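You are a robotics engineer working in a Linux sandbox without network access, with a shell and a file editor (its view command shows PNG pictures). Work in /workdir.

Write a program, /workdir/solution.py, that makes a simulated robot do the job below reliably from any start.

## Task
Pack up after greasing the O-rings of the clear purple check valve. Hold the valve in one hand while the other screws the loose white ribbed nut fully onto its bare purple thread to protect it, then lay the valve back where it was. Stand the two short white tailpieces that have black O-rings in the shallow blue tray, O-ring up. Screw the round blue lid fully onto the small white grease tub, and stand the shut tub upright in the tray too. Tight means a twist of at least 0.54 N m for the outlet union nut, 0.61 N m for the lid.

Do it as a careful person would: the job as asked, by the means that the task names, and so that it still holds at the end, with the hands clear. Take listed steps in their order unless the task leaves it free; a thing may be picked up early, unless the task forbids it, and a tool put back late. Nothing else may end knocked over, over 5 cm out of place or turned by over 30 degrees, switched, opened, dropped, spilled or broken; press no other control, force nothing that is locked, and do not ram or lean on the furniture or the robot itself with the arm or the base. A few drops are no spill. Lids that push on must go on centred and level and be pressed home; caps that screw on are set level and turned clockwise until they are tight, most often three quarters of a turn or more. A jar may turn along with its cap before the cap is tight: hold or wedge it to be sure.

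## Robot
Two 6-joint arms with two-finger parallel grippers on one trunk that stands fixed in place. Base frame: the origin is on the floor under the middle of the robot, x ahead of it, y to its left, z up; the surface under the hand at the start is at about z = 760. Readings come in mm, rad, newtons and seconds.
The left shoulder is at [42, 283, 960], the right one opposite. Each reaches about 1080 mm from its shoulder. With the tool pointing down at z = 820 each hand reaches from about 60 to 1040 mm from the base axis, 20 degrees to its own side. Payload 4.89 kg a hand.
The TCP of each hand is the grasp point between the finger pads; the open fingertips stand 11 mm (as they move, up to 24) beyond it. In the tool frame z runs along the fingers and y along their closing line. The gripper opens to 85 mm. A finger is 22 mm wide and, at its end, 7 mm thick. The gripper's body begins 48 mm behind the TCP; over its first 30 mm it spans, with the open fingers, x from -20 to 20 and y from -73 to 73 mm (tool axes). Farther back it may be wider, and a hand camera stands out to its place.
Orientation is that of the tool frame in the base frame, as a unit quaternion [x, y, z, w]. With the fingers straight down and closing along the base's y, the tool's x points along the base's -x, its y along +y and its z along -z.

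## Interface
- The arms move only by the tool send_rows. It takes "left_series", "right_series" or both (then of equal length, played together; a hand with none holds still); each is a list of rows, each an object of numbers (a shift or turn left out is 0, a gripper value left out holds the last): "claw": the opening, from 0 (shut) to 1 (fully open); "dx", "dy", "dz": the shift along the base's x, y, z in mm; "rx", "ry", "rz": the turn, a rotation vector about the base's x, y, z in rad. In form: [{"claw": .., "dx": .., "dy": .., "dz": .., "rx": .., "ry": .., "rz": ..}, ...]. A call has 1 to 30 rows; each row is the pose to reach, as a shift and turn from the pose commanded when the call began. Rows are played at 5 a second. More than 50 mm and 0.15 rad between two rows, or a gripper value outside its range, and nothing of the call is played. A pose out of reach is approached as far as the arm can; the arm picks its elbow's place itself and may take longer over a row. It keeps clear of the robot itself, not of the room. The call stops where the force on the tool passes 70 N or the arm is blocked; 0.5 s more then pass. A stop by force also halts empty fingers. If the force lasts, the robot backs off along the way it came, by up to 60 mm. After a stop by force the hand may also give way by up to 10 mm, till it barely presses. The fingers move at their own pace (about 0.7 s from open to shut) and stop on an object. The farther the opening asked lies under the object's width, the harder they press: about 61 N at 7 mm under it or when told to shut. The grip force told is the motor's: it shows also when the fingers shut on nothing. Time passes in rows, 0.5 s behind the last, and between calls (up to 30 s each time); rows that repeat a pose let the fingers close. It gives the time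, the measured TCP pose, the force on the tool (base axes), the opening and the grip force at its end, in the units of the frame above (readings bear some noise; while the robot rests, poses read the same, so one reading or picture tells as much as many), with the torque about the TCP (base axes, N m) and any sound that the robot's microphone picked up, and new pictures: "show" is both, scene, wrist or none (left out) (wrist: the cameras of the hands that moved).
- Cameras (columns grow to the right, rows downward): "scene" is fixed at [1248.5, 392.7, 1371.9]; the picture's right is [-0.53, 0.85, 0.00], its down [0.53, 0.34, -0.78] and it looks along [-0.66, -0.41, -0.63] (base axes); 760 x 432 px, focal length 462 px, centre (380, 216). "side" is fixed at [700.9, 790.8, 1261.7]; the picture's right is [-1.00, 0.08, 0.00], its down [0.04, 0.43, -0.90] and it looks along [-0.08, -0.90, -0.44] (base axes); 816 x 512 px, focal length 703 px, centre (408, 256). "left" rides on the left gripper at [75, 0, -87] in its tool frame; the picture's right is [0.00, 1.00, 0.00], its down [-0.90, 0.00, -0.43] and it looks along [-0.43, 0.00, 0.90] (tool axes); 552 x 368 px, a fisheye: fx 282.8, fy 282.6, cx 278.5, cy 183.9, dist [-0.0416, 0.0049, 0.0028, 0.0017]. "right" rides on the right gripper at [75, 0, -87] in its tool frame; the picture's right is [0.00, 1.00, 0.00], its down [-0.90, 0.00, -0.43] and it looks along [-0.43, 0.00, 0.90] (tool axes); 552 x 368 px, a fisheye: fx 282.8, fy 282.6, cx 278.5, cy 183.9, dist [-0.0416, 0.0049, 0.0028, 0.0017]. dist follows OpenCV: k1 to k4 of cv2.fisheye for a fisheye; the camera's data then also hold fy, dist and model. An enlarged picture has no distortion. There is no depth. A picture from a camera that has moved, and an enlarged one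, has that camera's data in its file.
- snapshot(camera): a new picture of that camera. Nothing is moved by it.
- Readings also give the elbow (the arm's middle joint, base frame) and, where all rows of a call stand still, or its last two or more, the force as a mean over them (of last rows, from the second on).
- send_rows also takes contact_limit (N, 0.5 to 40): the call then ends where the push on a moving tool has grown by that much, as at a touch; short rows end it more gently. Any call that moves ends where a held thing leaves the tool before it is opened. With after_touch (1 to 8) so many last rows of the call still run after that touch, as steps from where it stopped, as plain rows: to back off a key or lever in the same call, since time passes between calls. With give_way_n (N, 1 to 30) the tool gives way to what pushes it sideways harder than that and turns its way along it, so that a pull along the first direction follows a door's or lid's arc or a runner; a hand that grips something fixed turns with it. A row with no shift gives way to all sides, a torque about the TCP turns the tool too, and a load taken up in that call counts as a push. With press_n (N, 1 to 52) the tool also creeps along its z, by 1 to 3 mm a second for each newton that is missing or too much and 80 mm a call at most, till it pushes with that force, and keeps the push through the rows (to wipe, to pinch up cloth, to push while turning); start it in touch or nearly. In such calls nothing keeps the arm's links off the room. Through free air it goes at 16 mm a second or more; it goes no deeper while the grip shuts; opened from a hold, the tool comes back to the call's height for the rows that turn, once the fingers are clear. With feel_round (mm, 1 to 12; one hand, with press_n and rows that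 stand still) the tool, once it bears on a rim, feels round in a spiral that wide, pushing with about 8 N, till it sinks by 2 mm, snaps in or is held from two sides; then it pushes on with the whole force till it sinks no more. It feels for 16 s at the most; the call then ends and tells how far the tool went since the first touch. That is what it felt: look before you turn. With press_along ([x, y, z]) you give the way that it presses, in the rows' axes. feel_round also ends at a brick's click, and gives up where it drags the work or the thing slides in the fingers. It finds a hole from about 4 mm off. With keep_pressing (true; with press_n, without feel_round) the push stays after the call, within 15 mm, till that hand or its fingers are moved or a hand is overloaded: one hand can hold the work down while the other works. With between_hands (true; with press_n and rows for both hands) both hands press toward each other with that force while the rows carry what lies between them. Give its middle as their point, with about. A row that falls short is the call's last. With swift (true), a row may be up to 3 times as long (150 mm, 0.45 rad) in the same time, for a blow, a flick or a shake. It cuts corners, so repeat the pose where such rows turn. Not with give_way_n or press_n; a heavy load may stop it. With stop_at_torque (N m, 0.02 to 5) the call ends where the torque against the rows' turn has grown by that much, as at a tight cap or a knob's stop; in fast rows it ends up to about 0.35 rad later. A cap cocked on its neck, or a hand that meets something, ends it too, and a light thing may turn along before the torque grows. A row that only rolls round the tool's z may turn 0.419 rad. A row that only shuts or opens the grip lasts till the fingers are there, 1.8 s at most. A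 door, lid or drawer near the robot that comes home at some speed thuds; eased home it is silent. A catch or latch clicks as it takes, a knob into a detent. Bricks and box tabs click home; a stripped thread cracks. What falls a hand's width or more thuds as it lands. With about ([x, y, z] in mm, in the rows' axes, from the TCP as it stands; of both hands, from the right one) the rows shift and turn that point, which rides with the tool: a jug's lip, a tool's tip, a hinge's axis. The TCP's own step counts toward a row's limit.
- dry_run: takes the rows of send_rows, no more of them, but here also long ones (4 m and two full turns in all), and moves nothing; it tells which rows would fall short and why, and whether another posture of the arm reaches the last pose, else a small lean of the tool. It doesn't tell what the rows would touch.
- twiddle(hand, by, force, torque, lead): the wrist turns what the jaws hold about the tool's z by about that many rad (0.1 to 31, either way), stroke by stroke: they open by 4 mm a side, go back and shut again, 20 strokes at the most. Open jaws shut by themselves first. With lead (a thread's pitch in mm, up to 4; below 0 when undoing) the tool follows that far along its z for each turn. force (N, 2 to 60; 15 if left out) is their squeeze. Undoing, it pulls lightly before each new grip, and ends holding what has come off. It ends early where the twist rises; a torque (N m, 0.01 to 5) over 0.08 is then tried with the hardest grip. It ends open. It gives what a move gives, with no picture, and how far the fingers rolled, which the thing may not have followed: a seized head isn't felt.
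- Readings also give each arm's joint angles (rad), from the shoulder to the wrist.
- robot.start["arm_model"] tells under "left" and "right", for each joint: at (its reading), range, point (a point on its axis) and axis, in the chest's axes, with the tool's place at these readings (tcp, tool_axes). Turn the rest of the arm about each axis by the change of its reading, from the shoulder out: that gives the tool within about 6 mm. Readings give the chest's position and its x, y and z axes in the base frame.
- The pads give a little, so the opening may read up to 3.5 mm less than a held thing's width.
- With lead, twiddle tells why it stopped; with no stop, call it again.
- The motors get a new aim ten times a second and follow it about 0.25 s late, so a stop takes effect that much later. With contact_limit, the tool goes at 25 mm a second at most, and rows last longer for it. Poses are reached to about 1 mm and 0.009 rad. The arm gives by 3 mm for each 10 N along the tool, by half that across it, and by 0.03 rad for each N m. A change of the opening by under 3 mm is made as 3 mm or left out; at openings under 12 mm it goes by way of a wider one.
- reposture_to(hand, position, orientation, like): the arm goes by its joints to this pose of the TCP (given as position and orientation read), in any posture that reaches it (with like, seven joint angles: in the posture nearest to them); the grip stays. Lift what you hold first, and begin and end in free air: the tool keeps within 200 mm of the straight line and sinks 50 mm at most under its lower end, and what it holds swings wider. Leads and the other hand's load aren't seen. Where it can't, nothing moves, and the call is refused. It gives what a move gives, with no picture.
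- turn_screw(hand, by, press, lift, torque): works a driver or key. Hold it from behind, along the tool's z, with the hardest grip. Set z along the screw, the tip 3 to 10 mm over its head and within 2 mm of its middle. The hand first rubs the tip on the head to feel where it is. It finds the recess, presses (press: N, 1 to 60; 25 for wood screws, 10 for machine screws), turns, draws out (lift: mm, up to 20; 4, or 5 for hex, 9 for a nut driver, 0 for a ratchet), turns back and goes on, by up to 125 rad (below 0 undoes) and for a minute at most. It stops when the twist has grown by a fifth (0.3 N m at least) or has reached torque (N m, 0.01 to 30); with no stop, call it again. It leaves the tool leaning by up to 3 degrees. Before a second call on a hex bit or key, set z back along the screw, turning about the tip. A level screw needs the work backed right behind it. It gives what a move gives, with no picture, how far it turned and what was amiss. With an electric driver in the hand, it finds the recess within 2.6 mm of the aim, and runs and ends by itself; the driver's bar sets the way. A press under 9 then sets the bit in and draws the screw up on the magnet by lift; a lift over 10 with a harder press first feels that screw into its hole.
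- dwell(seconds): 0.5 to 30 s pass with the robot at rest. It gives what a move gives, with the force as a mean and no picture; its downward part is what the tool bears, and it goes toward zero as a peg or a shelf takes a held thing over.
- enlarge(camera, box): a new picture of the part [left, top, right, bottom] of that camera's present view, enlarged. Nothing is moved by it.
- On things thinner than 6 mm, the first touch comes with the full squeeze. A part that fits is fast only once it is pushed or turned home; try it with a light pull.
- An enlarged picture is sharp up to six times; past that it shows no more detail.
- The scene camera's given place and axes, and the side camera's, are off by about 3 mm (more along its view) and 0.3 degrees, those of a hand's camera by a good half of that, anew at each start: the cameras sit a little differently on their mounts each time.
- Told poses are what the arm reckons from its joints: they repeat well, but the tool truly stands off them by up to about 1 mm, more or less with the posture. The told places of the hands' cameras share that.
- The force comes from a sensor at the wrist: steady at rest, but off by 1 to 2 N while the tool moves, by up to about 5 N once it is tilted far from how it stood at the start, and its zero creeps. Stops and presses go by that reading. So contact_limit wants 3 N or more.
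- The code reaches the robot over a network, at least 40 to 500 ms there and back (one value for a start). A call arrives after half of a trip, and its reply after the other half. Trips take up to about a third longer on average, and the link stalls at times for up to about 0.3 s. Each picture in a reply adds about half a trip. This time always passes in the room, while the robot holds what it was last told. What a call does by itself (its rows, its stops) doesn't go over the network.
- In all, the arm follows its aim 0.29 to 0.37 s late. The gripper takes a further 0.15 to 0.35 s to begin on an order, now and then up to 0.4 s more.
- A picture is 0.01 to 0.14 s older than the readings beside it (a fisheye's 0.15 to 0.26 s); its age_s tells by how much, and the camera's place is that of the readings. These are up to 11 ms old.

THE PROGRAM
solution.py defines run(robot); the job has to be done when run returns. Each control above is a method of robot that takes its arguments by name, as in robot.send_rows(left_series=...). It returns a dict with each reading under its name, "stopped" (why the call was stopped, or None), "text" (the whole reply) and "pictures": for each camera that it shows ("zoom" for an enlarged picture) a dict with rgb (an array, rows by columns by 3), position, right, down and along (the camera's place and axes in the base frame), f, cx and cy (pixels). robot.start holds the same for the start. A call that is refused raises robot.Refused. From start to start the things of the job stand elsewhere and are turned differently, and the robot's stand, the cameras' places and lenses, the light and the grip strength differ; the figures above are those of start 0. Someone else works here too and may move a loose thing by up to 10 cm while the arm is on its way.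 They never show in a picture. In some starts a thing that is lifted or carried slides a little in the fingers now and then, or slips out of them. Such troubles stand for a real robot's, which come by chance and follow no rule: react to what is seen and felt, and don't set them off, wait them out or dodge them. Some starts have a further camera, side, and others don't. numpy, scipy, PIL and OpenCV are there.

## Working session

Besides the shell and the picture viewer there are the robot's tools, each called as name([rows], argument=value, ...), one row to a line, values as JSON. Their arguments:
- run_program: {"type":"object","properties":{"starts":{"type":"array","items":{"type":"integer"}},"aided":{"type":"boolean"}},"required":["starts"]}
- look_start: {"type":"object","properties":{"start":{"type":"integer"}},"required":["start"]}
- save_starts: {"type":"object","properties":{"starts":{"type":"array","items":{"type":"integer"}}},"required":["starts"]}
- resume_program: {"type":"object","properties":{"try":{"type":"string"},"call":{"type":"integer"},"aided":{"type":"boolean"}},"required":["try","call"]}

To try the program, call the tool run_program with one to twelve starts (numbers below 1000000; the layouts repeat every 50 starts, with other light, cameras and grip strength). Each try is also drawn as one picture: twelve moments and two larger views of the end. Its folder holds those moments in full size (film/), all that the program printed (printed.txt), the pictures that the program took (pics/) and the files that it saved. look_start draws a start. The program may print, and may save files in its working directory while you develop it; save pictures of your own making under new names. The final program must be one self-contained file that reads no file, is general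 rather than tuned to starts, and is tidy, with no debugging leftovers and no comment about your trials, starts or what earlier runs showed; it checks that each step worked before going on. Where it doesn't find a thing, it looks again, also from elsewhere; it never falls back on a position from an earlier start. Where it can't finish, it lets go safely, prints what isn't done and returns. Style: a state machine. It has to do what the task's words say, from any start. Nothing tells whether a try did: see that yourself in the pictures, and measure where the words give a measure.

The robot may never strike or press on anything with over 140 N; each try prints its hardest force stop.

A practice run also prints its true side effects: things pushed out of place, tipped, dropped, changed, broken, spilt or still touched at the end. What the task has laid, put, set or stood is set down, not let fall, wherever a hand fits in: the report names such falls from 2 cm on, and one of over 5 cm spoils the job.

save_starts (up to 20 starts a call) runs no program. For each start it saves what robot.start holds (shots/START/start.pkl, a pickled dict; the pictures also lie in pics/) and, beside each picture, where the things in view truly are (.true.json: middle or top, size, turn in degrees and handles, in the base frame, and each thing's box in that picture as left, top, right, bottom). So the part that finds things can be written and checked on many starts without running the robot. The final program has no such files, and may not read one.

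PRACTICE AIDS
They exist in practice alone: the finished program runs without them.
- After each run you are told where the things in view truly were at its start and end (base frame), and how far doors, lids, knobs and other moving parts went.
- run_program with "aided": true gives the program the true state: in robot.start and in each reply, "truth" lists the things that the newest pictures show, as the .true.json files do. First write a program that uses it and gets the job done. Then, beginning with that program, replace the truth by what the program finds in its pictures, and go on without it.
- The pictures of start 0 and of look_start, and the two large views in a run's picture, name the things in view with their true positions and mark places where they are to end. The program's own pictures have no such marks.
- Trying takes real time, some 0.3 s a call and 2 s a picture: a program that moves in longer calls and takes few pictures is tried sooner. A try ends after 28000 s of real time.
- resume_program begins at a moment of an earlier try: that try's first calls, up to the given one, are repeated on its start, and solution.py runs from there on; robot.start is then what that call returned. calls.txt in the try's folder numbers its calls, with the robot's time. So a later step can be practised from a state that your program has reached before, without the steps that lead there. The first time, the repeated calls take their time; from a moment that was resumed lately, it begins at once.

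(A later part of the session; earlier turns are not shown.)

```bash
cd /workdir; cat src/a_head.py src/b_vision.py src/c_fit.py
```

```text
"""Pack up after greasing a check valve's O-rings.

The left hand holds the valve upright while the right screws the loose nut on, and lays it
back. The two tailpieces go into the tray. One hand screws the lid onto the tub and tightens
it while the other holds the tub; then the tub is stood in the tray. The steps are the states
of the class Job, at the end of this file.

Lengths are in mm, angles in rad, forces in N and torques in N m, all in the base frame.
"""
from collections import namedtuple

import cv2
import numpy as np
from scipy.spatial.transform import Rotation

X, Y, Z = np.eye(3)
TABLE = 760.0
TABLE_CORNER = 250.0                        # the top lies where x - |y| is more than this
BENCH = (200.0, 1200.0, -500.0, 500.0)      # x and y limits of the area that is searched
VALVES = ("valve", "capped valve")          # the valve with its thread bare, and with the nut on


# ---------------------------------------------------------------- geometry

def unit(v):
    return v / np.linalg.norm(v, axis=-1, keepdims=True)


def rot(vector):
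    return Rotation.from_rotvec(vector).as_matrix()


def rotvec(matrix):
    return Rotation.from_matrix(matrix).as_rotvec()


def angle(a, b):
    return np.arctan2(np.linalg.norm(np.cross(a, b)), a @ b)


def swing(a, b):
    """The shortest rotation that takes direction a to direction b."""
    normal = np.cross(a, b)
    if np.linalg.norm(normal) < 1e-9:
        normal = np.cross(a, X if abs(a[0]) < 0.9 else Y)
    return rot(unit(normal) * angle(a, b))


def heading(yaw):
    return np.array([np.cos(yaw), np.sin(yaw), 0.0])


def bearing(v):
    return np.arctan2(v[1], v[0])


def level(point, height=0.0):
    """The point moved to that height above the table."""
    return np.array([point[0], point[1], TABLE + height])


def apart(a, b):
    return np.hypot(a[0] - b[0], a[1] - b[1])


def aim(yaw, tilt=0.0, camera_ahead=False):
    """Tool axes whose fingers lean by tilt from straight down toward the heading yaw."""
    axes = rot(Z * yaw) @ rot(-Y * tilt) @ np.diag([-1.0, 1.0, -1.0])
    return axes @ np.diag([-1.0, -1.0, 1.0]) if camera_ahead else axes


class Pose(namedtuple("Pose", "at axes")):
    """A place and its axes (as columns). A round part's origin is the middle of its foot."""

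    @property
    def z(self):
        return self.axes[:, 2]

    def __mul__(self, other):
        return Pose(self.at + self.axes @ other.at, self.axes @ other.axes)

    def inverse(self):
        return Pose(-self.axes.T @ self.at, self.axes.T)

    def place(self, points):
        return self.at + np.asarray(points) @ self.axes.T

    def shifted(self, shift):
        return Pose(self.at + shift, self.axes)

    def turned(self, turn, about):
        return Pose(about + turn @ (self.at - about), turn @ self.axes)


def standing(at, axis=Z):
    return Pose(np.asarray(at, float), swing(Z, axis))


# ---------------------------------------------------------------- pictures

class Camera:
    """A pinhole or fisheye camera; its pose has the picture's right, down and along as axes."""

    def __init__(self, lens, pose=None):
        self.picture = lens
        self.pose = pose or Pose(np.asarray(lens["position"], float),
                                 np.array([lens["right"], lens["down"], lens["along"]], float).T)
        self.eye = self.pose.at
        self.height, self.width = lens["rgb"].shape[:2]

    def project(self, points):
        c = self.picture
        x, y, z = np.moveaxis((np.asarray(points) - self.eye) @ self.pose.axes, -1, 0)
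        if c.get("dist") is None:
            scale = 1.0 / np.maximum(z, 1e-3)
        else:
            r = np.hypot(x, y) + 1e-9
            t = np.minimum(np.arctan2(r, z), 1.5)
            scale = t * np.polyval(np.r_[np.asarray(c["dist"])[::-1], 1.0], t * t) / r
        return np.stack([c["cx"] + c["f"] * x * scale, c["cy"] + c.get("fy", c["f"]) * y * scale], -1)

    def pixels_per_mm(self, points):
        return self.picture["f"] / np.linalg.norm(np.asarray(points) - self.eye, axis=-1)

    def box(self, point, radius):
        """The part of the picture that shows a ball round the point, or None if it is out of sight."""
        size = np.array([self.width, self.height])
        middle, half = self.project(point), max(40.0, radius * self.pixels_per_mm(point))
        low, high = np.maximum(middle - half, 0), np.minimum(middle + half, size)
        return [int(v) for v in (*low, *high)] if np.all(high - low > 30) else None


class View(Camera):
    """A picture, split into layers of log brightness and colour with the colour cast taken out."""

    def __init__(self, picture, error=0.0):
        pose = Camera(picture).pose
        super().__init__(picture, pose.shifted(-error))
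        rgb = np.log(cv2.GaussianBlur(picture["rgb"].astype(np.float32), (0, 0), 0.8) + 10.0)
        light = rgb.mean(axis=2)
        r, g, b = np.moveaxis(rgb - np.median(rgb[light >= np.percentile(light, 65)], axis=0), 2, 0)
        self.layers = {"light": (r + g + b) / 3, "blue": b - r, "yellow": np.minimum(r, g) - b,
                       "purple": np.minimum(r - g + 0.08, (b - g) / 2),
                       "colour": np.maximum(np.maximum(r, g), b) - np.minimum(np.minimum(r, g), b)}

    def sample(self, layer, pixels):
        """The layer at a two-dimensional array of pixels; NaN outside of the picture."""
        pixels = np.clip(pixels, -10, 5000).astype(np.float32)
        return cv2.remap(self.layers[layer], pixels, None, cv2.INTER_LINEAR,
                         borderMode=cv2.BORDER_CONSTANT, borderValue=np.nan)


def grid(area, cell, height):
    x, y = np.meshgrid(np.arange(area[0], area[1], cell), np.arange(area[2], area[3], cell), indexing="ij")
    return np.stack([x, y, np.full_like(x, TABLE + height)], -1)


def around(point, reach):
    return point[0] - reach, point[0] + reach, point[1] - reach, point[1] + reach


# How a standing part's top face looks: its height, and tests of the form (layer, radius a,
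# radius b, none, full), met as layer(b) - layer(a) rises from none to full all round.
PATTERNS = {
    "nut": (29.0, [("light", 18, 25.5, 0.0, 0.25), ("light", 8, 25.5, 0.0, 0.25),
                   ("yellow", 10, 26, -0.07, -0.03), ("blue", 10, 26, -0.2, -0.1)]),
    "tailpiece": (32.0, [("light", 10, 17, 0.0, 0.35), ("light", 21, 17, -0.1, 0.1),
                         ("light", 3, 23.5, 0.0, 0.2), ("blue", 10, 24, -0.2, -0.1)]),
    "open tub": (43.0, [("yellow", 30, 8, 0.0, 0.08), ("yellow", 30, 16, 0.0, 0.05),
                        ("light", 19, 23, -0.04, 0.1), ("colour", 8, 30, -0.7, -0.45)]),
    "lid": (15.0, [("blue", 40, 22, 0.1, 0.5), ("blue", 40, 8, 0.1, 0.5), ("blue", 31, 24, -0.1, 0.3)]),
    "tub": (46.5, [("blue", 40, 22, 0.1, 0.5), ("blue", 40, 8, 0.1, 0.5), ("blue", 31, 24, -0.1, 0.3)]),
}


def spot_round(view, kind, area, cell=2.0, count=4):
    """Places in the area where a part of this kind seems to stand, as (score, pose)."""
    height, tests = PATTERNS[kind]
    margin = int(np.ceil(41 / cell))
    points = grid(np.add(area, margin * cell * np.array([-1, 1, -1, 1])), cell, height)
    pixels = view.project(points)
    inner = points[margin:-margin, margin:-margin]
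    score = np.ones(inner.shape[:2], np.float32)
    for layer, a, b, none, full in tests:
        plane = cv2.GaussianBlur(view.sample(layer, pixels), (3, 3), 0.8 / cell)
        met = np.zeros_like(score)
        for turn in np.arange(16) * np.pi / 8:
            rings = []
            for radius in (a, b):
                i, j = margin + radius / cell * heading(turn)[:2]
                rings.append(cv2.warpAffine(plane, np.array([[1, 0, -j], [0, 1, -i]]), score.shape[::-1]))
            met += np.nan_to_num(np.clip((rings[1] - rings[0] - none) / (full - none), -1, 1)) / 16
        score *= np.maximum(met, 0)
    found = []
    smooth = cv2.GaussianBlur(score, (0, 0), 1.2 / cell)
    for _ in range(count):
        best = np.unravel_index(np.argmax(smooth), score.shape)
        if score[best] < 0.15:
            break
        found.append((float(score[best]), standing(level(inner[best]))))
        smooth[np.linalg.norm(inner - inner[best], axis=2) < 35] = score[best] = 0
    return found


def blobs(view, layer, threshold, area, height, gap):
    """The patches of a colour on a level plane, as the (x, y) of their cells of 2 by 2 mm."""
    points = grid(area, 2.0, height)
    mask = (np.nan_to_num(view.sample(layer, view.project(points))) > threshold).astype(np.uint8)
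    mask = cv2.morphologyEx(mask, cv2.MORPH_OPEN, np.ones((2, 2), np.uint8))
    mask = cv2.morphologyEx(mask, cv2.MORPH_CLOSE, cv2.getStructuringElement(cv2.MORPH_ELLIPSE, (gap, gap)))
    count, labels, stats, _ = cv2.connectedComponentsWithStats(mask)
    return [points[labels == i][:, :2].astype(np.float32) for i in range(1, count) if stats[i, cv2.CC_STAT_AREA] > 300]


def rectangle(cells):
    """Middle, length, width and heading of the smallest rectangle round the cells."""
    middle, (length, width), degrees = cv2.minAreaRect(cells)
    if length < width:
        return middle, width, length, np.radians(degrees + 90)
    return middle, length, width, np.radians(degrees)


def spot_tray(view, area):
    found = []
    for cells in blobs(view, "blue", 0.4, area, 12.0, 3):
        middle, length, width, yaw = rectangle(cells)
        filled = min(1, 4 * len(cells) / (length * width))
        score = filled * np.exp(-((length - 175) / 35) ** 2 - ((width - 125) / 35) ** 2)
        found.append((score, Pose(level(middle), rot(Z * yaw))))
    return found


def spot_valve(view, area):
    """Lying valves; which end is which is left to the outline."""
    found = []
    for cells in blobs(view, "purple", 0.06, area, 30.5, 15):
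        middle, length, width, _ = rectangle(cells)
        yaw = bearing(np.linalg.eigh(np.cov(cells.T))[1][:, 1])
        score = np.exp(-((length - 120) / 50) ** 2 - ((width - 62) / 35) ** 2)
        found.append((score, standing(level(middle, 30.5), heading(yaw))))
    return found


def spot(view, kind, area):
    if kind == "tray":
        found = spot_tray(view, area)
    elif kind in VALVES:
        found = spot_valve(view, area)
    else:
        found = spot_round(view, kind, area)
    return sorted((f for f in found if f[0] > 0.15), key=lambda f: -f[0])


# ---------------------------------------------------------------- outlines

# An edge of a round part. "face" is a circle on an end face, "rim" the part of an end's border
# that stands out against the background, "flank" the two sides of a cylinder, "arc" the near side
# of a circle round it. `more` is the way the end or arc faces (+1 or -1), or where the flank ends.
# `sign` tells whether the layer rises (+1) or falls (-1) outward across the edge, or may do either (0).
Edge = namedtuple("Edge", "shape height more radius layer sign")

VALVE_BODY = [Edge("flank", -32.0, 32.0, 29.4, "light", 1), Edge("flank", 37.0, 42.0, 21.0, "light", 1),
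              Edge("flank", -42.0, -37.0, 21.0, "light", 1), Edge("arc", -47.3, -1, 29.6, "light", 1),
              Edge("flank", -72.0, -51.0, 30.3, "light", 0)]
TAILPIECE_TOP = [Edge("face", 32.0, 1, 14.3, "light", 1), Edge("face", 32.0, 1, 19.15, "light", -1),
                 Edge("face", 32.0, 1, 22.15, "light", 1)]
LID_TOP = [Edge("rim", 14.5, 1, 27.0, "blue", -1), Edge("flank", 2.0, 13.0, 27.0, "blue", -1)]
SHUT_TUB = [Edge("rim", 46.0, 1, 27.0, "blue", -1), Edge("flank", 33.0, 44.0, 27.0, "blue", -1),
            Edge("rim", 27.5, -1, 27.5, "blue", -1), Edge("rim", 3.0, -1, 32.3, "light", 0)]
OUTLINES = {
    "nut": [Edge("face", 28.5, 1, 22.0, "light", 1)],
    "held nut": [Edge("face", 28.5, 1, 22.05, "light", 0), Edge("rim", 0.0, -1, 30.3, "light", 0),
                 Edge("rim", 28.15, 1, 29.3, "light", -1)],
    "tailpiece": TAILPIECE_TOP,
    "open tub": [Edge("face", 43.0, 1, 21.8, "light", 1), Edge("rim", 43.0, 1, 24.3, "light", -1)],
    "lid": LID_TOP + [Edge("rim", 0.0, -1, 27.0, "blue", -1)],
    "lid top": LID_TOP,
    "tub": SHUT_TUB,
    "tub foot": SHUT_TUB[3:],
    "valve": VALVE_BODY + [Edge("flank", 46.0, 60.0, 26.1, "light", 1), Edge("rim", 62.0, 1, 25.3, "light", 1)],
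    "capped valve": VALVE_BODY + [Edge("arc", 47.3, 1, 29.6, "light", 1), Edge("flank", 51.0, 72.0, 30.3, "light", 0)],
    "valve end": [Edge("rim", 60.5, 1, 26.35, "blue", -1), Edge("face", 63.0, 1, 16.05, "light", -1),
                  Edge("face", 35.9, 1, 15.7, "light", 1), Edge("face", -15.0, 1, 18.1, "light", -1)],
    "whole nut": [Edge("face", 28.5, 1, 22.05, "light", 1), Edge("face", 0.0, -1, 27.15, "light", 1),
                  Edge("rim", 28.15, 1, 29.3, "light", 0), Edge("rim", 0.0, -1, 29.6, "light", 0),
                  Edge("flank", 3.0, 26.0, 30.2, "light", 0)],
    "whole tailpiece": [*TAILPIECE_TOP, Edge("face", 0.0, -1, 16.7, "light", 1), Edge("rim", 32.0, 1, 24.7, "light", 0),
                        Edge("rim", 0.0, -1, 21.0, "light", 0), Edge("flank", 2.0, 18.0, 21.0, "light", 0)],
    "whole lid": LID_TOP + [Edge("rim", 0.0, -1, 27.0, "blue", -1), Edge("face", 0.0, -1, 25.0, "light", 1)],
    "whole tub": SHUT_TUB[:2] + [Edge("rim", 3.0, -1, 32.0, "light", 0)],
    "tray": [Edge("tray", 20.0, 1, (85.0, 60.0), "blue", -1), Edge("tray", 0.0, -1, (85.0, 60.0), "blue", -1)],
}

Fit = namedtuple("Fit", "pose support hits")


def edge_points(edge, eye):
    """Points, tangents and outward normals of what shows of an edge, in the part's axes."""
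    if edge.shape == "flank":
        half = np.arccos(min(1.0, edge.radius / np.hypot(eye[0], eye[1])))
        heights = np.arange(edge.height, edge.more + 0.1, 2.5)
        normals = np.repeat([heading(bearing(eye) + half), heading(bearing(eye) - half)], len(heights), axis=0)
        return normals * edge.radius + np.tile(heights, 2)[:, None] * Z, np.tile(Z, (len(normals), 1)), normals
    if edge.shape == "tray":
        normals = np.repeat([X, Y, -X, -Y], 15, axis=0)
        points = (normals + np.cross(Z, normals) * np.tile(np.linspace(-0.8, 0.8, 15), 4)[:, None]) * [*edge.radius, 0]
    else:
        normals = np.array([heading(a) for a in np.arange(60) * np.pi / 30])
        points = normals * edge.radius
    points = points + edge.height * Z
    if edge.shape == "arc":
        near = normals[:, :2] @ unit(eye[:2]) > 0.6
        return points[near], np.cross(Z, normals)[near], np.tile(edge.more * Z, (near.sum(), 1))
    face_shows = (eye[2] - edge.height) * edge.more > 0
    wall_shows = np.sum(normals * (eye - points), axis=1) > 0
    shows = np.full(len(points), face_shows) if edge.shape == "face" else wall_shows != face_shows
    return points[shows], np.cross(Z, normals)[shows], normals[shows]


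def find_edges(view, outline, pose, reach):
    """Outline points, their normals in the picture, and how far (mm) along these the edge lies."""
    eye = pose.inverse().place(view.eye)
    step = min(0.25, reach / 8)
    steps = np.arange(-reach - 3 * step, reach + 3.01 * step, step)
    rows = [(np.zeros((0, 3)), np.zeros((0, 2)), np.zeros(0))]
    for edge in OUTLINES[outline]:
        points, tangents, normals = edge_points(edge, eye)
        if not len(points):
            continue
        world = pose.place(points)
        pixels = view.project(world)
        along, outward = (view.project(pose.place(points + 0.05 * way)) - pixels for way in (tangents, normals))
        across = unit(along @ [[0.0, 1.0], [-1.0, 0.0]] + 1e-12)
        across *= np.sign(np.sum(across * outward, axis=1))[:, None]
        scale = view.pixels_per_mm(world)
        profile = view.sample(edge.layer, pixels[:, None] + steps[:, None] * (across * scale[:, None])[:, None])
        slope = cv2.GaussianBlur(np.gradient(profile, step, axis=1), (0, 1), 0.2 / step)
        inside = ~np.isnan(slope[:, len(steps) // 2])
        slope = np.nan_to_num(np.abs(slope) if edge.sign == 0 else slope * edge.sign)
        middle = slope[:, 1:-1]
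        peaks = np.where((middle >= slope[:, :-2]) & (middle > slope[:, 2:]), np.maximum(middle, 0), 0)
        best = np.argmax(np.sqrt(peaks) * np.exp(-0.5 * (steps[1:-1] / reach) ** 2), axis=1)
        before, top, after = (slope[np.arange(len(best)), best + k] for k in range(3))
        offset = steps[best + 1] + step * np.clip(0.5 * (after - before) / (2 * top - before - after + 1e-9), -1, 1)
        offset[peaks[np.arange(len(best)), best] < 0.035] = np.nan
        rows.append((world[inside], across[inside] / scale[inside, None], offset[inside]))
    return [np.concatenate(column) for column in zip(*rows)]


def edge_slopes(view, outline, pose, reach, frame):
    """How far the edges lie from the outline, and how that changes as the part moves along and about the frame."""
    world, across, offset = find_edges(view, outline, pose, reach)
    moves = np.array([*(np.broadcast_to(axis, world.shape) for axis in frame.T),
                      *(np.cross(axis, world - pose.at) for axis in frame.T)])
    slopes = np.sum((view.project(world + 1e-3 * moves) - view.project(world)) * across, axis=2).T / 1e-3
    return np.c_[offset, slopes][~np.isnan(offset)]


def fit(views, outline, guess, play, frame=np.eye(3), reach=5.0, close=0.6):
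    """Move the part from the guess till its outline lies on the edges in the views.

    play: how far it is likely to be off, along and about the axes of frame. The support is
    the share of the outline that has an edge closer than `close`; hits is how many points that is.
    """
    play = np.asarray(play, float)
    pose, change = guess, np.zeros(6)
    for width in np.geomspace(reach, 1.5 * close, 6):
        rows = np.vstack([edge_slopes(view, outline, pose, width, frame) for view in views])
        if len(rows) < 15:
            return Fit(guess, 0.0, 0)
        offset, slopes, step = rows[:, 0], rows[:, 1:] * play, np.zeros(6)
        for _ in range(6):
            weight = 20.0 / len(rows) / (0.15 * width) ** 2 / (1 + ((offset - slopes @ step) / (0.4 * width)) ** 2) ** 2
            step = np.linalg.solve(slopes.T @ (slopes * weight[:, None]) + np.eye(6),
                                   slopes.T @ (weight * offset) - change / np.maximum(play, 1e-9))
        change = change + step * play
        pose = Pose(guess.at + frame @ change[:3], rot(frame @ change[3:]) @ guess.axes)
    offset = np.concatenate([find_edges(view, outline, pose, 2.5 * close)[2] for view in views])
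    hits = int(np.sum(np.abs(np.nan_to_num(offset, nan=9.0)) < close))
    return Fit(pose, hits / max(len(offset), 30), hits)


def best_fit(fits, enough=1.0):
    """The fit with the most support, or the first one that has enough."""
    best = None
    for found in fits:
        if best is None or found.support > best.support:
            best = found
        if best.support > enough:
            break
    return best


def purple_share(view, valve, start, end):
    """How much of the valve's near side is purple between two places along its axis."""
    eye = valve.inverse().place(view.eye)
    points = [[27.0 * heading(bearing(eye) + a) + s * Z for a in np.linspace(-0.8, 0.8, 9)]
              for s in np.arange(start, end + 1, 2)]
    return float(np.mean(np.nan_to_num(view.sample("purple", view.project(valve.place(points)))) > 0.06))


def fit_valve(view, kind, guess):
    """Fit the lying valve; the support is cut where its ends have the wrong colours."""
    found = fit([view], kind, guess, [8, 8, 4, 0, 0, 0.15], close=1.0)
    wrong = purple_share(view, found.pose, -66, -60)
    if kind == "capped valve":
        wrong += purple_share(view, found.pose, 60, 66)
    else:
        wrong += 1 - purple_share(view, found.pose, 32, 58)
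    return found._replace(support=found.support * np.clip(1.5 - 3.5 * wrong, 0, 1))


def measure(view, kind, guess):
    """Fit a thing that rests on the table, or in the tray, near the guess."""
    if kind == "tray":
        return fit([view], kind, guess, [10, 10, 1, 0, 0, 0.1], reach=14.0, close=1.2)
    if kind in VALVES:
        ways = (guess.z, -guess.z) if kind == "valve" else (guess.z,)
        return best_fit(fit_valve(view, kind, standing(guess.at - back * way + side * np.cross(Z, way), way))
                        for way in ways for back in range(-28, 33, 6) for side in (0, -6, 6))
    shifts = [np.zeros(3)] + [reach * heading(a) for reach in (4.0, 9.0) for a in np.arange(0, 6.2, 4.2 / reach)]
    return best_fit((fit([view], kind, guess.shifted(shift), [6, 6, 2, 0, 0, 0], reach=4.0) for shift in shifts), 0.9)


def measure_on_neck(view, outline, neck):
    """Fit a cap that has fallen level onto the neck, which may have shifted a little."""
    fits = [fit([view], outline, neck.shifted([x, y, -6.0]), [3, 3, 4, 0.01, 0.01, 0], reach=4.0)
            for x in range(-12, 13, 4) for y in range(-12, 13, 4)]
    return best_fit([Fit(neck, 0.0, 0)] + [found for found in fits if np.linalg.norm(found.pose.at - neck.at) < 19])


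def measure_held(view, outline, guess, tool_axes):
    """Fit a thing between the fingers, which may have slid and tipped along their pads."""
    draws = np.random.default_rng(0).normal(size=(300, 4)) * [5.0, 2.0, 6.0, 0.07]
    best, best_merit = Fit(guess, 0.0, 0), 0.0
    for k, draw in enumerate(draws):
        *slide, tip = draw * min(k / 20, 1.15)
        start = guess.turned(rot(tool_axes[:, 1] * tip), guess.at).shifted(tool_axes @ slide)
        found = fit([view], outline, start, [3, 2, 3, 0.008, 0.06, 0.008], tool_axes, 3.0)
        merit = found.support - 0.3 * angle(found.pose.z, guess.z) - 0.01 * np.linalg.norm(found.pose.at - guess.at)
        if merit > best_merit:
            best, best_merit = found, merit
        if best_merit > (0.87 if k < 60 else 0.72):
            break
    return best
```

```bash
cd /workdir; cat src/d_arm.py src/e_room.py
```

```text
# ---------------------------------------------------------------- arms

FULL_OPENING = 85.0
ROLL_LIMIT = 2.85           # how far the last joint is used, either way


class Mishap(Exception):
    """A step did not work out; the job goes on from a new look at the bench."""


def tip_length(opening):
    """How far the fingertips stand beyond the TCP."""
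    return np.sqrt(57.8 ** 2 - (opening / 2 - 5.4) ** 2) - 33.4


def row(shift, turn):
    return dict(zip(("dx", "dy", "dz", "rx", "ry", "rz"), map(float, (*shift, *turn))))


def turning_rows(turn, step):
    """Rows that make the turn in equal steps of at most that size."""
    count = int(np.ceil(np.linalg.norm(turn) / step))
    return [row(np.zeros(3), turn * k / count) for k in range(1, count + 1)]


class Kinematics:
    """The arm's chain of joints, from the model that the robot gives."""

    def __init__(self, model, chest):
        self.used = [i for i, axis in enumerate(model["axis"]) if np.any(axis)]
        self.rest = np.array(model["at"])[self.used]
        self.limits = np.array(model["range"])[self.used] + [0.1, -0.1]
        self.limits[2, 0] = 0.27            # keep the elbow a little bent
        self.points = chest.place(np.array(model["point"])[self.used])
        self.axes = unit(np.array(model["axis"])[self.used] @ chest.axes.T)
        self.tool = chest * Pose(np.array(model["tcp"]), rot(rotvec(np.array(model["tool_axes"]).T)))

    def forward(self, joints):
        """The tool's pose, and a point on and the direction of each joint's axis."""
        moved = Pose(np.zeros(3), np.eye(3))
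        points, axes = [], []
        for turn, point, axis in zip(rot(self.axes * (joints - self.rest)[:, None]), self.points, self.axes):
            points.append(moved.place(point))
            axes.append(moved.axes @ axis)
            moved = moved * Pose(point - turn @ point, turn)
        return moved * self.tool, np.array(points), np.array(axes)

    def solve(self, target):
        """Joint angles for the pose, with the elbow up and the wrist outward, or None."""
        joints = self.rest.copy()
        for _ in range(30):
            pose, points, axes = self.forward(joints)
            error = np.r_[(target.at - pose.at) / 300, np.cross(pose.z, target.z)]
            shifts, leans = np.cross(axes, pose.at - points).T / 300, axes.T - np.outer(pose.z, axes @ pose.z)
            jacobian = np.vstack([shifts, leans])[:, :5]
            if np.abs(error).max() < 1e-3:
                roll = rotvec(target.axes @ pose.axes.T) @ axes[5]
                joints[5] = (joints[5] + roll + np.pi) % (2 * np.pi) - np.pi
                return joints if np.all((joints > self.limits[:, 0]) & (joints < self.limits[:, 1])) else None
            step = np.linalg.solve(jacobian.T @ jacobian + 1e-3 * np.eye(5), jacobian.T @ error)
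            joints[:5] += step * min(1.0, 0.6 / np.abs(step).max())
            joints[2] = max(joints[2], 0.15)
        return None


class Link:
    """The robot, with its newest readings."""

    def __init__(self, robot):
        self.robot = robot
        self.readings = robot.start

    def call(self, control, **arguments):
        try:
            reply = getattr(self.robot, control)(**arguments)
        except self.robot.Refused as refusal:
            raise Mishap(f"{control} was refused: {refusal}") from refusal
        if "left_position" in reply:
            self.readings = reply
        return reply

    def picture(self, camera, box=None):
        if box is None:
            return self.call("snapshot", camera=camera)["pictures"][camera]
        return self.call("enlarge", camera=camera, box=box)["pictures"]["zoom"]


class Hand:
    """An arm with its gripper, its camera and what it holds."""

    def __init__(self, link, name):
        start = link.robot.start
        self.link, self.name = link, name
        self.side = 1.0 if name == "left" else -1.0
        chest = Pose(np.array(start["chest position"]), np.array(start["chest axes"]).T)
        self.arm = Kinematics(start["arm_model"][name], chest)
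        self.base = self.arm.points[0]
        self.roll_sense = np.sign(self.arm.axes[5] @ self.arm.tool.z)
        self.lens = start["pictures"][name]
        self.mount = self.pose.inverse() * Camera(self.lens).pose
        self.camera_error = np.zeros(3)     # told minus true place of the camera, in the tool's axes
        self.load = None                    # the thing in the fingers
        self.grip = None                    # its pose in the tool's axes

    def reading(self, name):
        return np.array(self.link.readings[f"{self.name}_{name}"], float)

    @property
    def pose(self):
        return Pose(self.reading("position"), Rotation.from_quat(self.reading("orientation")).as_matrix())

    @property
    def held(self):
        return self.pose * self.grip

    @property
    def joints(self):
        return self.reading("joint angles")[self.arm.used]

    @property
    def opening(self):
        return float(self.reading("opening"))

    @property
    def tips(self):
        """The corners of the fingertips, in the tool's axes."""
        return [[x, 0.0, tip_length(self.opening)] for x in (-11.0, 11.0)]

    @property
    def roll(self):
        """The last joint's angle, growing as the tool turns a right-hand thread on."""
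        return self.roll_sense * self.joints[5]

    @property
    def twist_felt(self):
        """The torque about the tool's z; positive where it resists screwing on."""
        return float(-self.reading("ft_torque") @ self.pose.z)

    def with_roll(self, pose, roll):
        """The pose turned about the tool's z so that the last joint stands at that roll."""
        for turn in (0.0, 1.0):
            turned = Pose(pose.at, pose.axes @ rot(Z * turn))
            joints = self.arm.solve(turned)
            if joints is not None:
                return Pose(pose.at, turned.axes @ rot(Z * (roll - self.roll_sense * joints[5])))
        raise Mishap(f"the {self.name} hand cannot reach {pose.at.round()}")

    def reachable(self, pose):
        """The pose, drawn in toward the shoulder as far as the arm needs."""
        inward = heading(bearing(self.base - pose.at))
        nearer = (pose.shifted(shift * inward) for shift in range(0, 100, 10))
        return next((other for other in nearer if self.arm.solve(other) is not None), pose)

    def look(self, point=None, radius=None):
        """The hand camera's view: whole, or enlarged round the point."""
        box = None if point is None else Camera(self.lens, self.pose * self.mount).box(point, radius)
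        return View(self.link.picture(self.name, box), self.pose.axes @ self.camera_error)

    def send(self, rows, **options):
        """Play rows; returns why they were stopped, if they were."""
        stopped = self.link.call("send_rows", **{f"{self.name}_series": rows}, **options)["stopped"]
        self.check_load()
        return stopped

    def check_load(self):
        if self.load and self.opening < self.load.part.width - 12:
            lost, self.load = self.load, None
            lost.lose(self.pose.at)
            raise Mishap(f"the {lost.name} slipped out of the {self.name} hand")

    def play(self, poses, opening=None, settle=1, **options):
        """Go through the poses, one a row, and rest at the last for some rows."""
        poses = list(poses) + [poses[-1]] * settle
        for first in range(0, len(poses), 30):
            origin, turn, rows = self.pose, np.zeros(3), []
            for pose in poses[first:first + 30]:
                turn, before = rotvec(pose.axes @ origin.axes.T), turn
                if np.linalg.norm(turn - before) > np.pi:
                    turn = turn - 2 * np.pi * unit(turn)
                rows.append(row(pose.at - origin.at, turn))
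                if opening is not None:
                    rows[-1]["claw"] = float(np.clip(opening / FULL_OPENING, 0, 1))
            stopped = self.send(rows, **options)
            if stopped:
                return stopped
        return None

    def line(self, start, end, step):
        """Poses along a straight line; the turn is made the way round that the joints allow."""
        turn = rotvec(end.axes @ start.axes.T)
        shares = np.linspace(0, 1, 17)
        first, last = self.arm.solve(start), self.arm.solve(end)
        first = self.joints if first is None else first
        if np.linalg.norm(turn) < 0.4 and (last is None or abs(last[5] - first[5]) < np.pi):
            axes = [rot(u * turn) @ start.axes for u in shares]
        elif last is None:
            raise Mishap(f"the {self.name} hand cannot reach {end.at.round()}")
        else:
            axes = [self.arm.forward(first + u * (last - first))[0].axes for u in shares]
            axes[0], axes[-1] = start.axes, end.axes
        turns = [rotvec(b @ a.T) for a, b in zip(axes, axes[1:])]
        count = int(max(1, np.ceil(np.linalg.norm(end.at - start.at) / step),
                        np.ceil(16 * np.linalg.norm(turns, axis=1).max() / 0.13)))
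        poses = []
        for u in np.arange(1, count + 1) / count:
            k = min(int(16 * u), 15)
            poses.append(Pose(start.at + u * (end.at - start.at), rot((16 * u - k) * turns[k]) @ axes[k]))
        return poses

    def move(self, *targets, opening=None, settle=1):
        """Straight lines through free air."""
        poses, start = [], self.pose
        for target in targets:
            poses += self.line(start, target, 30.0 if self.load else 42.0)
            start = target
        stopped = self.play(poses, opening, settle)
        if not stopped and 3 < np.linalg.norm(self.pose.at - start.at) < 25:
            stopped = self.play(self.line(self.pose, start, 30.0))
        error = self.pose.inverse() * start
        if stopped or np.linalg.norm(error.at) > 8 or np.linalg.norm(rotvec(error.axes)) > 0.15:
            raise Mishap(f"the {self.name} hand did not get to {start.at.round()}: {stopped}")

    def align(self, target, tolerance=0.3):
        """Go to a pose nearby and trim away what is left of the error."""
        for _ in range(3):
            self.move(target, settle=2)
            if np.linalg.norm(self.pose.at - target.at) < tolerance:
                break

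    def feel(self, target, step=4.0, limit=5.0):
        """Go slowly toward the target; tells whether something was touched on the way."""
        return bool(self.play(self.line(self.pose, target, step), contact_limit=limit))

    def fingers(self, opening):
        self.play([self.pose], opening)

    def twist(self, by, step, axis, **options):
        """Turn about the z of the pose `axis` as onto a right-hand thread; tells whether it was stopped."""
        return bool(self.send(turning_rows(-by * axis.z, step), about=(axis.at - self.pose.at).tolist(), **options))

    def roll_to(self, roll):
        self.send(turning_rows((roll - self.roll) * self.pose.z, 0.4))

    def torque(self):
        """The twist felt after a rest."""
        self.link.call("dwell", seconds=0.5)
        return self.twist_felt

    def hold(self, thing, pose):
        """Note that the thing, at this pose, is in the fingers; these keep it in their middle."""
        grip = self.pose.inverse() * pose
        pinch = grip.at if thing.kind in VALVES else grip.place(thing.part.pinch * Z)
        self.load, self.grip, thing.lost_at = thing, grip.shifted(-pinch[1] * Y), None

    def find_between(self, thing, outline, guess):
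        """Measure a thing that is between the fingers."""
        view = self.look(guess.place(thing.part.pinch * Z), 55)
        found = measure_held(view, outline, guess, self.pose.axes)
        if found.support < 0.5:
            raise Mishap(f"the {thing.name} is not between the fingers as it should be")
        return found.pose

    def check_grip(self, outline=None):
        """Measure the load anew: it may have slid."""
        self.hold(self.load, self.find_between(self.load, outline or self.load.part.held, self.held))

    def grasp(self, thing, width):
        """Shut the fingers on the thing; tells whether something of that width is between them."""
        self.fingers(0.0)
        if abs(self.opening - width) < 4.5:
            self.hold(thing, thing.pose)
        return self.load is thing

    def let_go(self, margin=11.0):
        if self.load:
            self.load.pose = self.held
        self.load = None
        self.fingers(self.opening + margin)

# ---------------------------------------------------------------- things and the room between them

# width: between the fingers. radius, height: the room it takes. pinch: where the pads take it,
# above its foot. tips: how far above its foot the fingertips stay. sight: the radius that a close
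# look takes in. support: how much of its outline has to show. held: its outline in the fingers.
Part = namedtuple("Part", "width radius height pinch tips sight support held")

PARTS = {
    "valve": Part(60.5, 31.0, 61.0, 30.5, 12.0, 105.0, 0.4, None),
    "capped valve": Part(60.5, 31.0, 61.0, 30.5, 12.0, 105.0, 0.4, None),
    "nut": Part(61.5, 31.5, 29.0, 14.5, 3.5, 55.0, 0.7, "held nut"),
    "tailpiece": Part(49.4, 25.0, 32.0, 29.0, 17.0, 55.0, 0.7, "tailpiece"),
    "lid": Part(54.0, 27.0, 15.0, 8.0, 2.0, 55.0, 0.6, "lid"),
    "open tub": Part(48.6, 32.0, 43.0, 37.0, 30.0, 55.0, 0.6, "open tub"),
    "tub": Part(54.0, 32.0, 46.5, 39.5, 31.5, 55.0, 0.45, "tub"),
    "tray": Part(120.0, 0.0, 20.0, 0.0, 0.0, 130.0, 0.35, None),
}
TRAY_INSIDE = np.array([82.0, 57.0])    # half length and half width
TRAY_FLOOR = 4.0
VALVE_PINCH = 10.0                      # along its axis, from the middle of its body
HOLD_HEIGHT = 230.0                     # a level hand's wrist hangs clear of the bench at this height
STAND_OFF = 110.0                       # how far back a level hand waits
STRAY = 130.0                           # how far a thing may have been moved by someone else
ALL_ROUND = np.radians(np.arange(-180, 180, 15))
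TILTS = np.radians([0, 6, 12, 18, 24, 29, 34, 39, 45])

# neck, cap: the outlines of the bare neck and of the cap on it. end: how far the neck's end is
# from its part's origin. start: how far the cap drops over the neck before the thread takes.
# run: how far it then turns, at least. seat: how far down the neck it ends. room: how far the
# fingertips may reach beyond the cap. tight: the twist asked.
Thread = namedtuple("Thread", "neck cap end start run seat room tight")

NUT_THREAD = Thread("valve end", "held nut", 63.0, 5.5, 19.0, 16.0, 17.0, 0.54)
LID_THREAD = Thread("open tub", "lid top", 43.0, 8.5, 3.5, 11.5, 6.0, 0.61)
TORQUE_MARGIN = 0.28                            # how far over "tight" a cap is turned
LID_SEAT = LID_THREAD.end - LID_THREAD.seat     # heights above the tub's foot
TUB_WAIST = 12.0


class Thing:
    """A thing of the job, and where it is."""

    def __init__(self, name, kind):
        self.name, self.kind = name, kind
        self.pose = None        # unknown till it has been spotted
        self.home = None        # where it was first picked up
        self.lost_at = None     # where it was last, if it has gone from there
        self.searched = []      # where it has been looked for in vain since
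        self.fitted = False     # a cap that has gone onto its neck is no longer a thing of its own

    @property
    def part(self):
        return PARTS[self.kind]

    @property
    def upset(self):
        """Whether a thing that should stand is leaning, on its side or upside down."""
        return bool(self.pose) and self.kind not in VALVES and self.pose.z[2] < 0.975

    @property
    def middle(self):
        return self.pose.place(self.part.height / 2 * Z * (self.kind not in VALVES))

    def lose(self, place):
        self.pose, self.lost_at, self.searched = None, place, []

    def posts(self):
        """Upright cylinders (x, y, radius, top) that cover the thing."""
        part, pose = self.part, self.pose
        if self.kind in VALVES:
            return valve_posts(pose)
        if self.kind == "tray":
            u, v = TRAY_INSIDE + 1.5
            rim = [(a, b, 0) for a in np.linspace(-u, u, 29) for b in (-v, v)]
            rim += [(a, b, 0) for a in (-u, u) for b in np.linspace(-v, v, 21)]
            return [(*point[:2], 2.0, TABLE + part.height) for point in pose.place(rim)]
        if self.upset:
            return [(*self.middle[:2], part.radius + 5, self.middle[2] + part.radius)]
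        return [(*pose.at[:2], part.radius, pose.at[2] + part.height)]


def valve_posts(pose):
    return [(*pose.place(s * Z)[:2], 33.0, TABLE + 62.0) for s in np.linspace(-58, 58, 7)]


def find_clutter(views):
    """Posts for whatever coloured or dark stands on the bench: the space that no view sees through."""
    plain = []
    for view in views:
        odd = ((view.layers["colour"] > 0.3) | (view.layers["light"] < -0.9)).astype(np.uint8)
        view.layers["odd"] = cv2.morphologyEx(odd, cv2.MORPH_CLOSE, np.ones((9, 9), np.uint8)).astype(np.float32)
    heights = np.arange(15.0, 170.0, 10.0)
    for height in heights:
        points = grid(BENCH, 6.0, height)
        odd = np.array([view.sample("odd", view.project(points)) for view in views])
        plain.append(np.any(odd < 0.3, axis=0) | (np.sum(odd >= 0.3, axis=0) < len(views) - 2))
    solid = ~np.array(plain)
    tops = np.max(solid * heights[:, None, None], axis=0)
    keep = solid[:7].any(axis=0) & (solid.sum(axis=0) > 1)
    return np.c_[points[keep][:, :2], np.full(keep.sum(), 6.0), TABLE + tops[keep] + 12.0]


def clearance(balls, posts):
    """The smallest gap between balls (x, y, z, radius) that come down from above and the posts."""
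    beside = np.linalg.norm(balls[:, None, :2] - posts[None, :, :2], axis=2) - posts[:, 2]
    above = balls[:, 2, None] - posts[:, 3]
    gaps = np.where(above > 0, np.hypot(np.maximum(beside, 0), above), beside) - balls[:, 3, None]
    return float(np.min(gaps, initial=100.0))


def hand_balls(hand, pose, joints, opening):
    """Balls that outline the fingers, the gripper with its camera, and the wrist."""
    tip, half = tip_length(opening), opening / 2
    quarter = [(11, half, tip_length(opening - 10), 0), (11, half + 7, tip, 0), (0, half + 7, tip, 0),
               (6, half + 10, tip - 22, 6), (6, half + 17, tip - 45, 9), (8, half + 19, -60, 12), (8, 22, -60, 12)]
    balls = [(i * x, j * y, z, r) for x, y, z, r in quarter for i in (-1, 1) for j in (-1, 1)]
    balls = np.array(balls + [(0, 0, -110, 42), (0, 0, -170, 42), (78, 0, -92, 24), (-48, 0, -105, 32)], float)
    balls[:, :3] = pose.place(balls[:, :3])
    points = hand.arm.forward(joints)[1]
    wrist = [points[5], points[4], points[3], (points[3] + points[4]) / 2, (2 * points[3] + points[2]) / 3]
    return np.vstack([balls, np.c_[wrist, np.full(5, 58.0)]])


def pinch_pose(part, foot, axes):
    """The tool's pose with these axes on a part that stands at the pose foot."""
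    tilt = angle(axes[:, 2], -foot.z)
    room = part.pinch - part.tips
    depth = max(4.5, (room - 11.0 * np.sin(tilt)) / np.cos(tilt))
    aside = np.clip(11.0 - (room - depth * np.cos(tilt)) / (np.sin(tilt) + 1e-6), 0.0, 7.0) * (depth == 4.5)
    back = tip_length(part.width) - depth
    return Pose(foot.place(part.pinch * Z) + axes @ [aside * np.sign(axes[:, 0] @ foot.z), 0.0, -back], axes)


def raised(pose, height):
    """The tool's pose drawn back along its fingers, at a slope of 45 degrees or more, to that height."""
    back = -pose.z if pose.z[2] < -0.7 else Z
    return pose.shifted(back / back[2] * max(0.0, height - pose.at[2]))


def carried(pose, before, after):
    """The pose moved along with a thing that went from before to after."""
    return pose.turned(swing(before.z, after.z), before.at).shifted(after.at - before.at)


def best_pose(hand, poses, opening, posts):
    """Of the poses that the hand can come down to, the freest and handiest, as (cost, pose)."""
    best = np.inf, None
    for pose in poses:
        joints, approach = hand.arm.solve(pose), raised(pose.shifted(45.0 * Z), TABLE + 170)
        if joints is None or abs(joints[5]) > ROLL_LIMIT or hand.arm.solve(approach) is None:
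            continue
        near = posts[np.linalg.norm(posts[:, :2] - pose.at[:2], axis=1) < 420]
        balls = hand_balls(hand, pose, joints, opening)
        above_table = np.min((balls[:, 2] - balls[:, 3])[balls[:, 3] > 10]) - TABLE
        gap = min(clearance(balls, near), above_table)
        cost = (max(0.0, 16 - gap) + 5 * max(0.0, 2 - gap) + 12 * max(0.0, 0.55 - joints[2])
                + 0.5 * abs(joints[5] - hand.joints[5]))
        if above_table > 0 and cost < best[0]:
            best = cost, pose
    return best


def pinch_poses(hand, part, foot, tilt):
    """Tool poses on a standing part: from any side for an upright tool, facing outward for a leaning one."""
    yaws = bearing(foot.at - hand.base) + (ALL_ROUND if tilt < 0.05 else np.radians(np.arange(-75, 76, 12.5)))
    return [pinch_pose(part, foot, aim(yaw, tilt, tilt > 0)) for yaw in yaws]


def tilt_needed(hand, points):
    """About how far the tool has to lean outward to reach down to the points."""
    reaches = np.hypot(800 + 100 * np.cos(TILTS) + 242 * np.sin(TILTS), 133)
    distance = np.linalg.norm(points[..., :2] - hand.base[:2], axis=-1)
    return np.interp(distance, np.r_[reaches, reaches[-1] + 100], np.r_[TILTS, 4.0])


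def plan_slots(tray, jobs, posts):
    """Places in the tray for the jobs (part, hand), in their order.

    They keep off the walls, off each other and off the posts, leave room for the fingers,
    and need as little lean of the tool as may be.
    """
    random = np.random.default_rng(0)
    margins = np.array([[part.radius - (3.5 if part is PARTS["tailpiece"] else 0)] for part, _ in jobs])
    room = TRAY_INSIDE - margins
    places = random.uniform(-1, 1, (6000, len(jobs), 2)) * room
    for spread in (12.0, 6.0, 3.0, 1.5, 0.0):
        spots = tray.place(np.pad(places, ((0, 0), (0, 0), (0, 1))))[..., :2]
        gaps = list(np.min(room - np.abs(places), axis=2).T + 2.0)
        cost = np.zeros(len(places))
        others = [(post[:2], post[2]) for post in posts]
        for k, (part, hand) in enumerate(jobs):
            spot = spots[:, k]
            tilt = tilt_needed(hand, spot)
            cost += 9 * tilt + 80 * np.maximum(0, tilt - 0.62)
            gaps += [np.linalg.norm(spot - at, axis=1) - part.radius - radius for at, radius in others]
            if others:
                across = bearing(tray.at - hand.base) + np.radians([60, 75, 105, 120])
                fingers = [(part.width / 2 + 7) * heading(yaw)[:2] for yaw in across]
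                beside = [[np.linalg.norm(spot + side * finger - at, axis=1) - radius - 8
                           for at, radius in others for side in (-1, 1)] for finger in fingers]
                gaps.append(np.min(beside, axis=1).max(axis=0))
            others.append((spot, part.radius))
        cost += np.sum(np.exp(np.minimum((9.0 - np.array(gaps)) / 2.5, 20)), axis=0)
        order = np.argsort(cost)
        places = np.repeat(places[order[:60]], 50, axis=0)
        places = np.clip(places + random.normal(0, 1, places.shape) * spread, -room, room)
    return [level(spot, TRAY_FLOOR) for spot in spots[order[0]]]


def on_table(points, margin=0.0):
    return points[..., 0] - np.abs(points[..., 1]) > TABLE_CORNER + np.sqrt(2) * margin


def free_spots(wish, posts):
    """Places on the table round the wish, those first that are near it and far from the posts."""
    points = grid(around(wish, 130.0), 10.0, 0.0).reshape(-1, 3)
    points = points[on_table(points, 90.0)]
    gaps = np.min(np.linalg.norm(points[:, None, :2] - posts[:, :2], axis=2) - posts[:, 2], axis=1, initial=100.0)
    return points[np.argsort(0.35 * np.linalg.norm(points[:, :2] - wish[:2], axis=1) - gaps)]
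```

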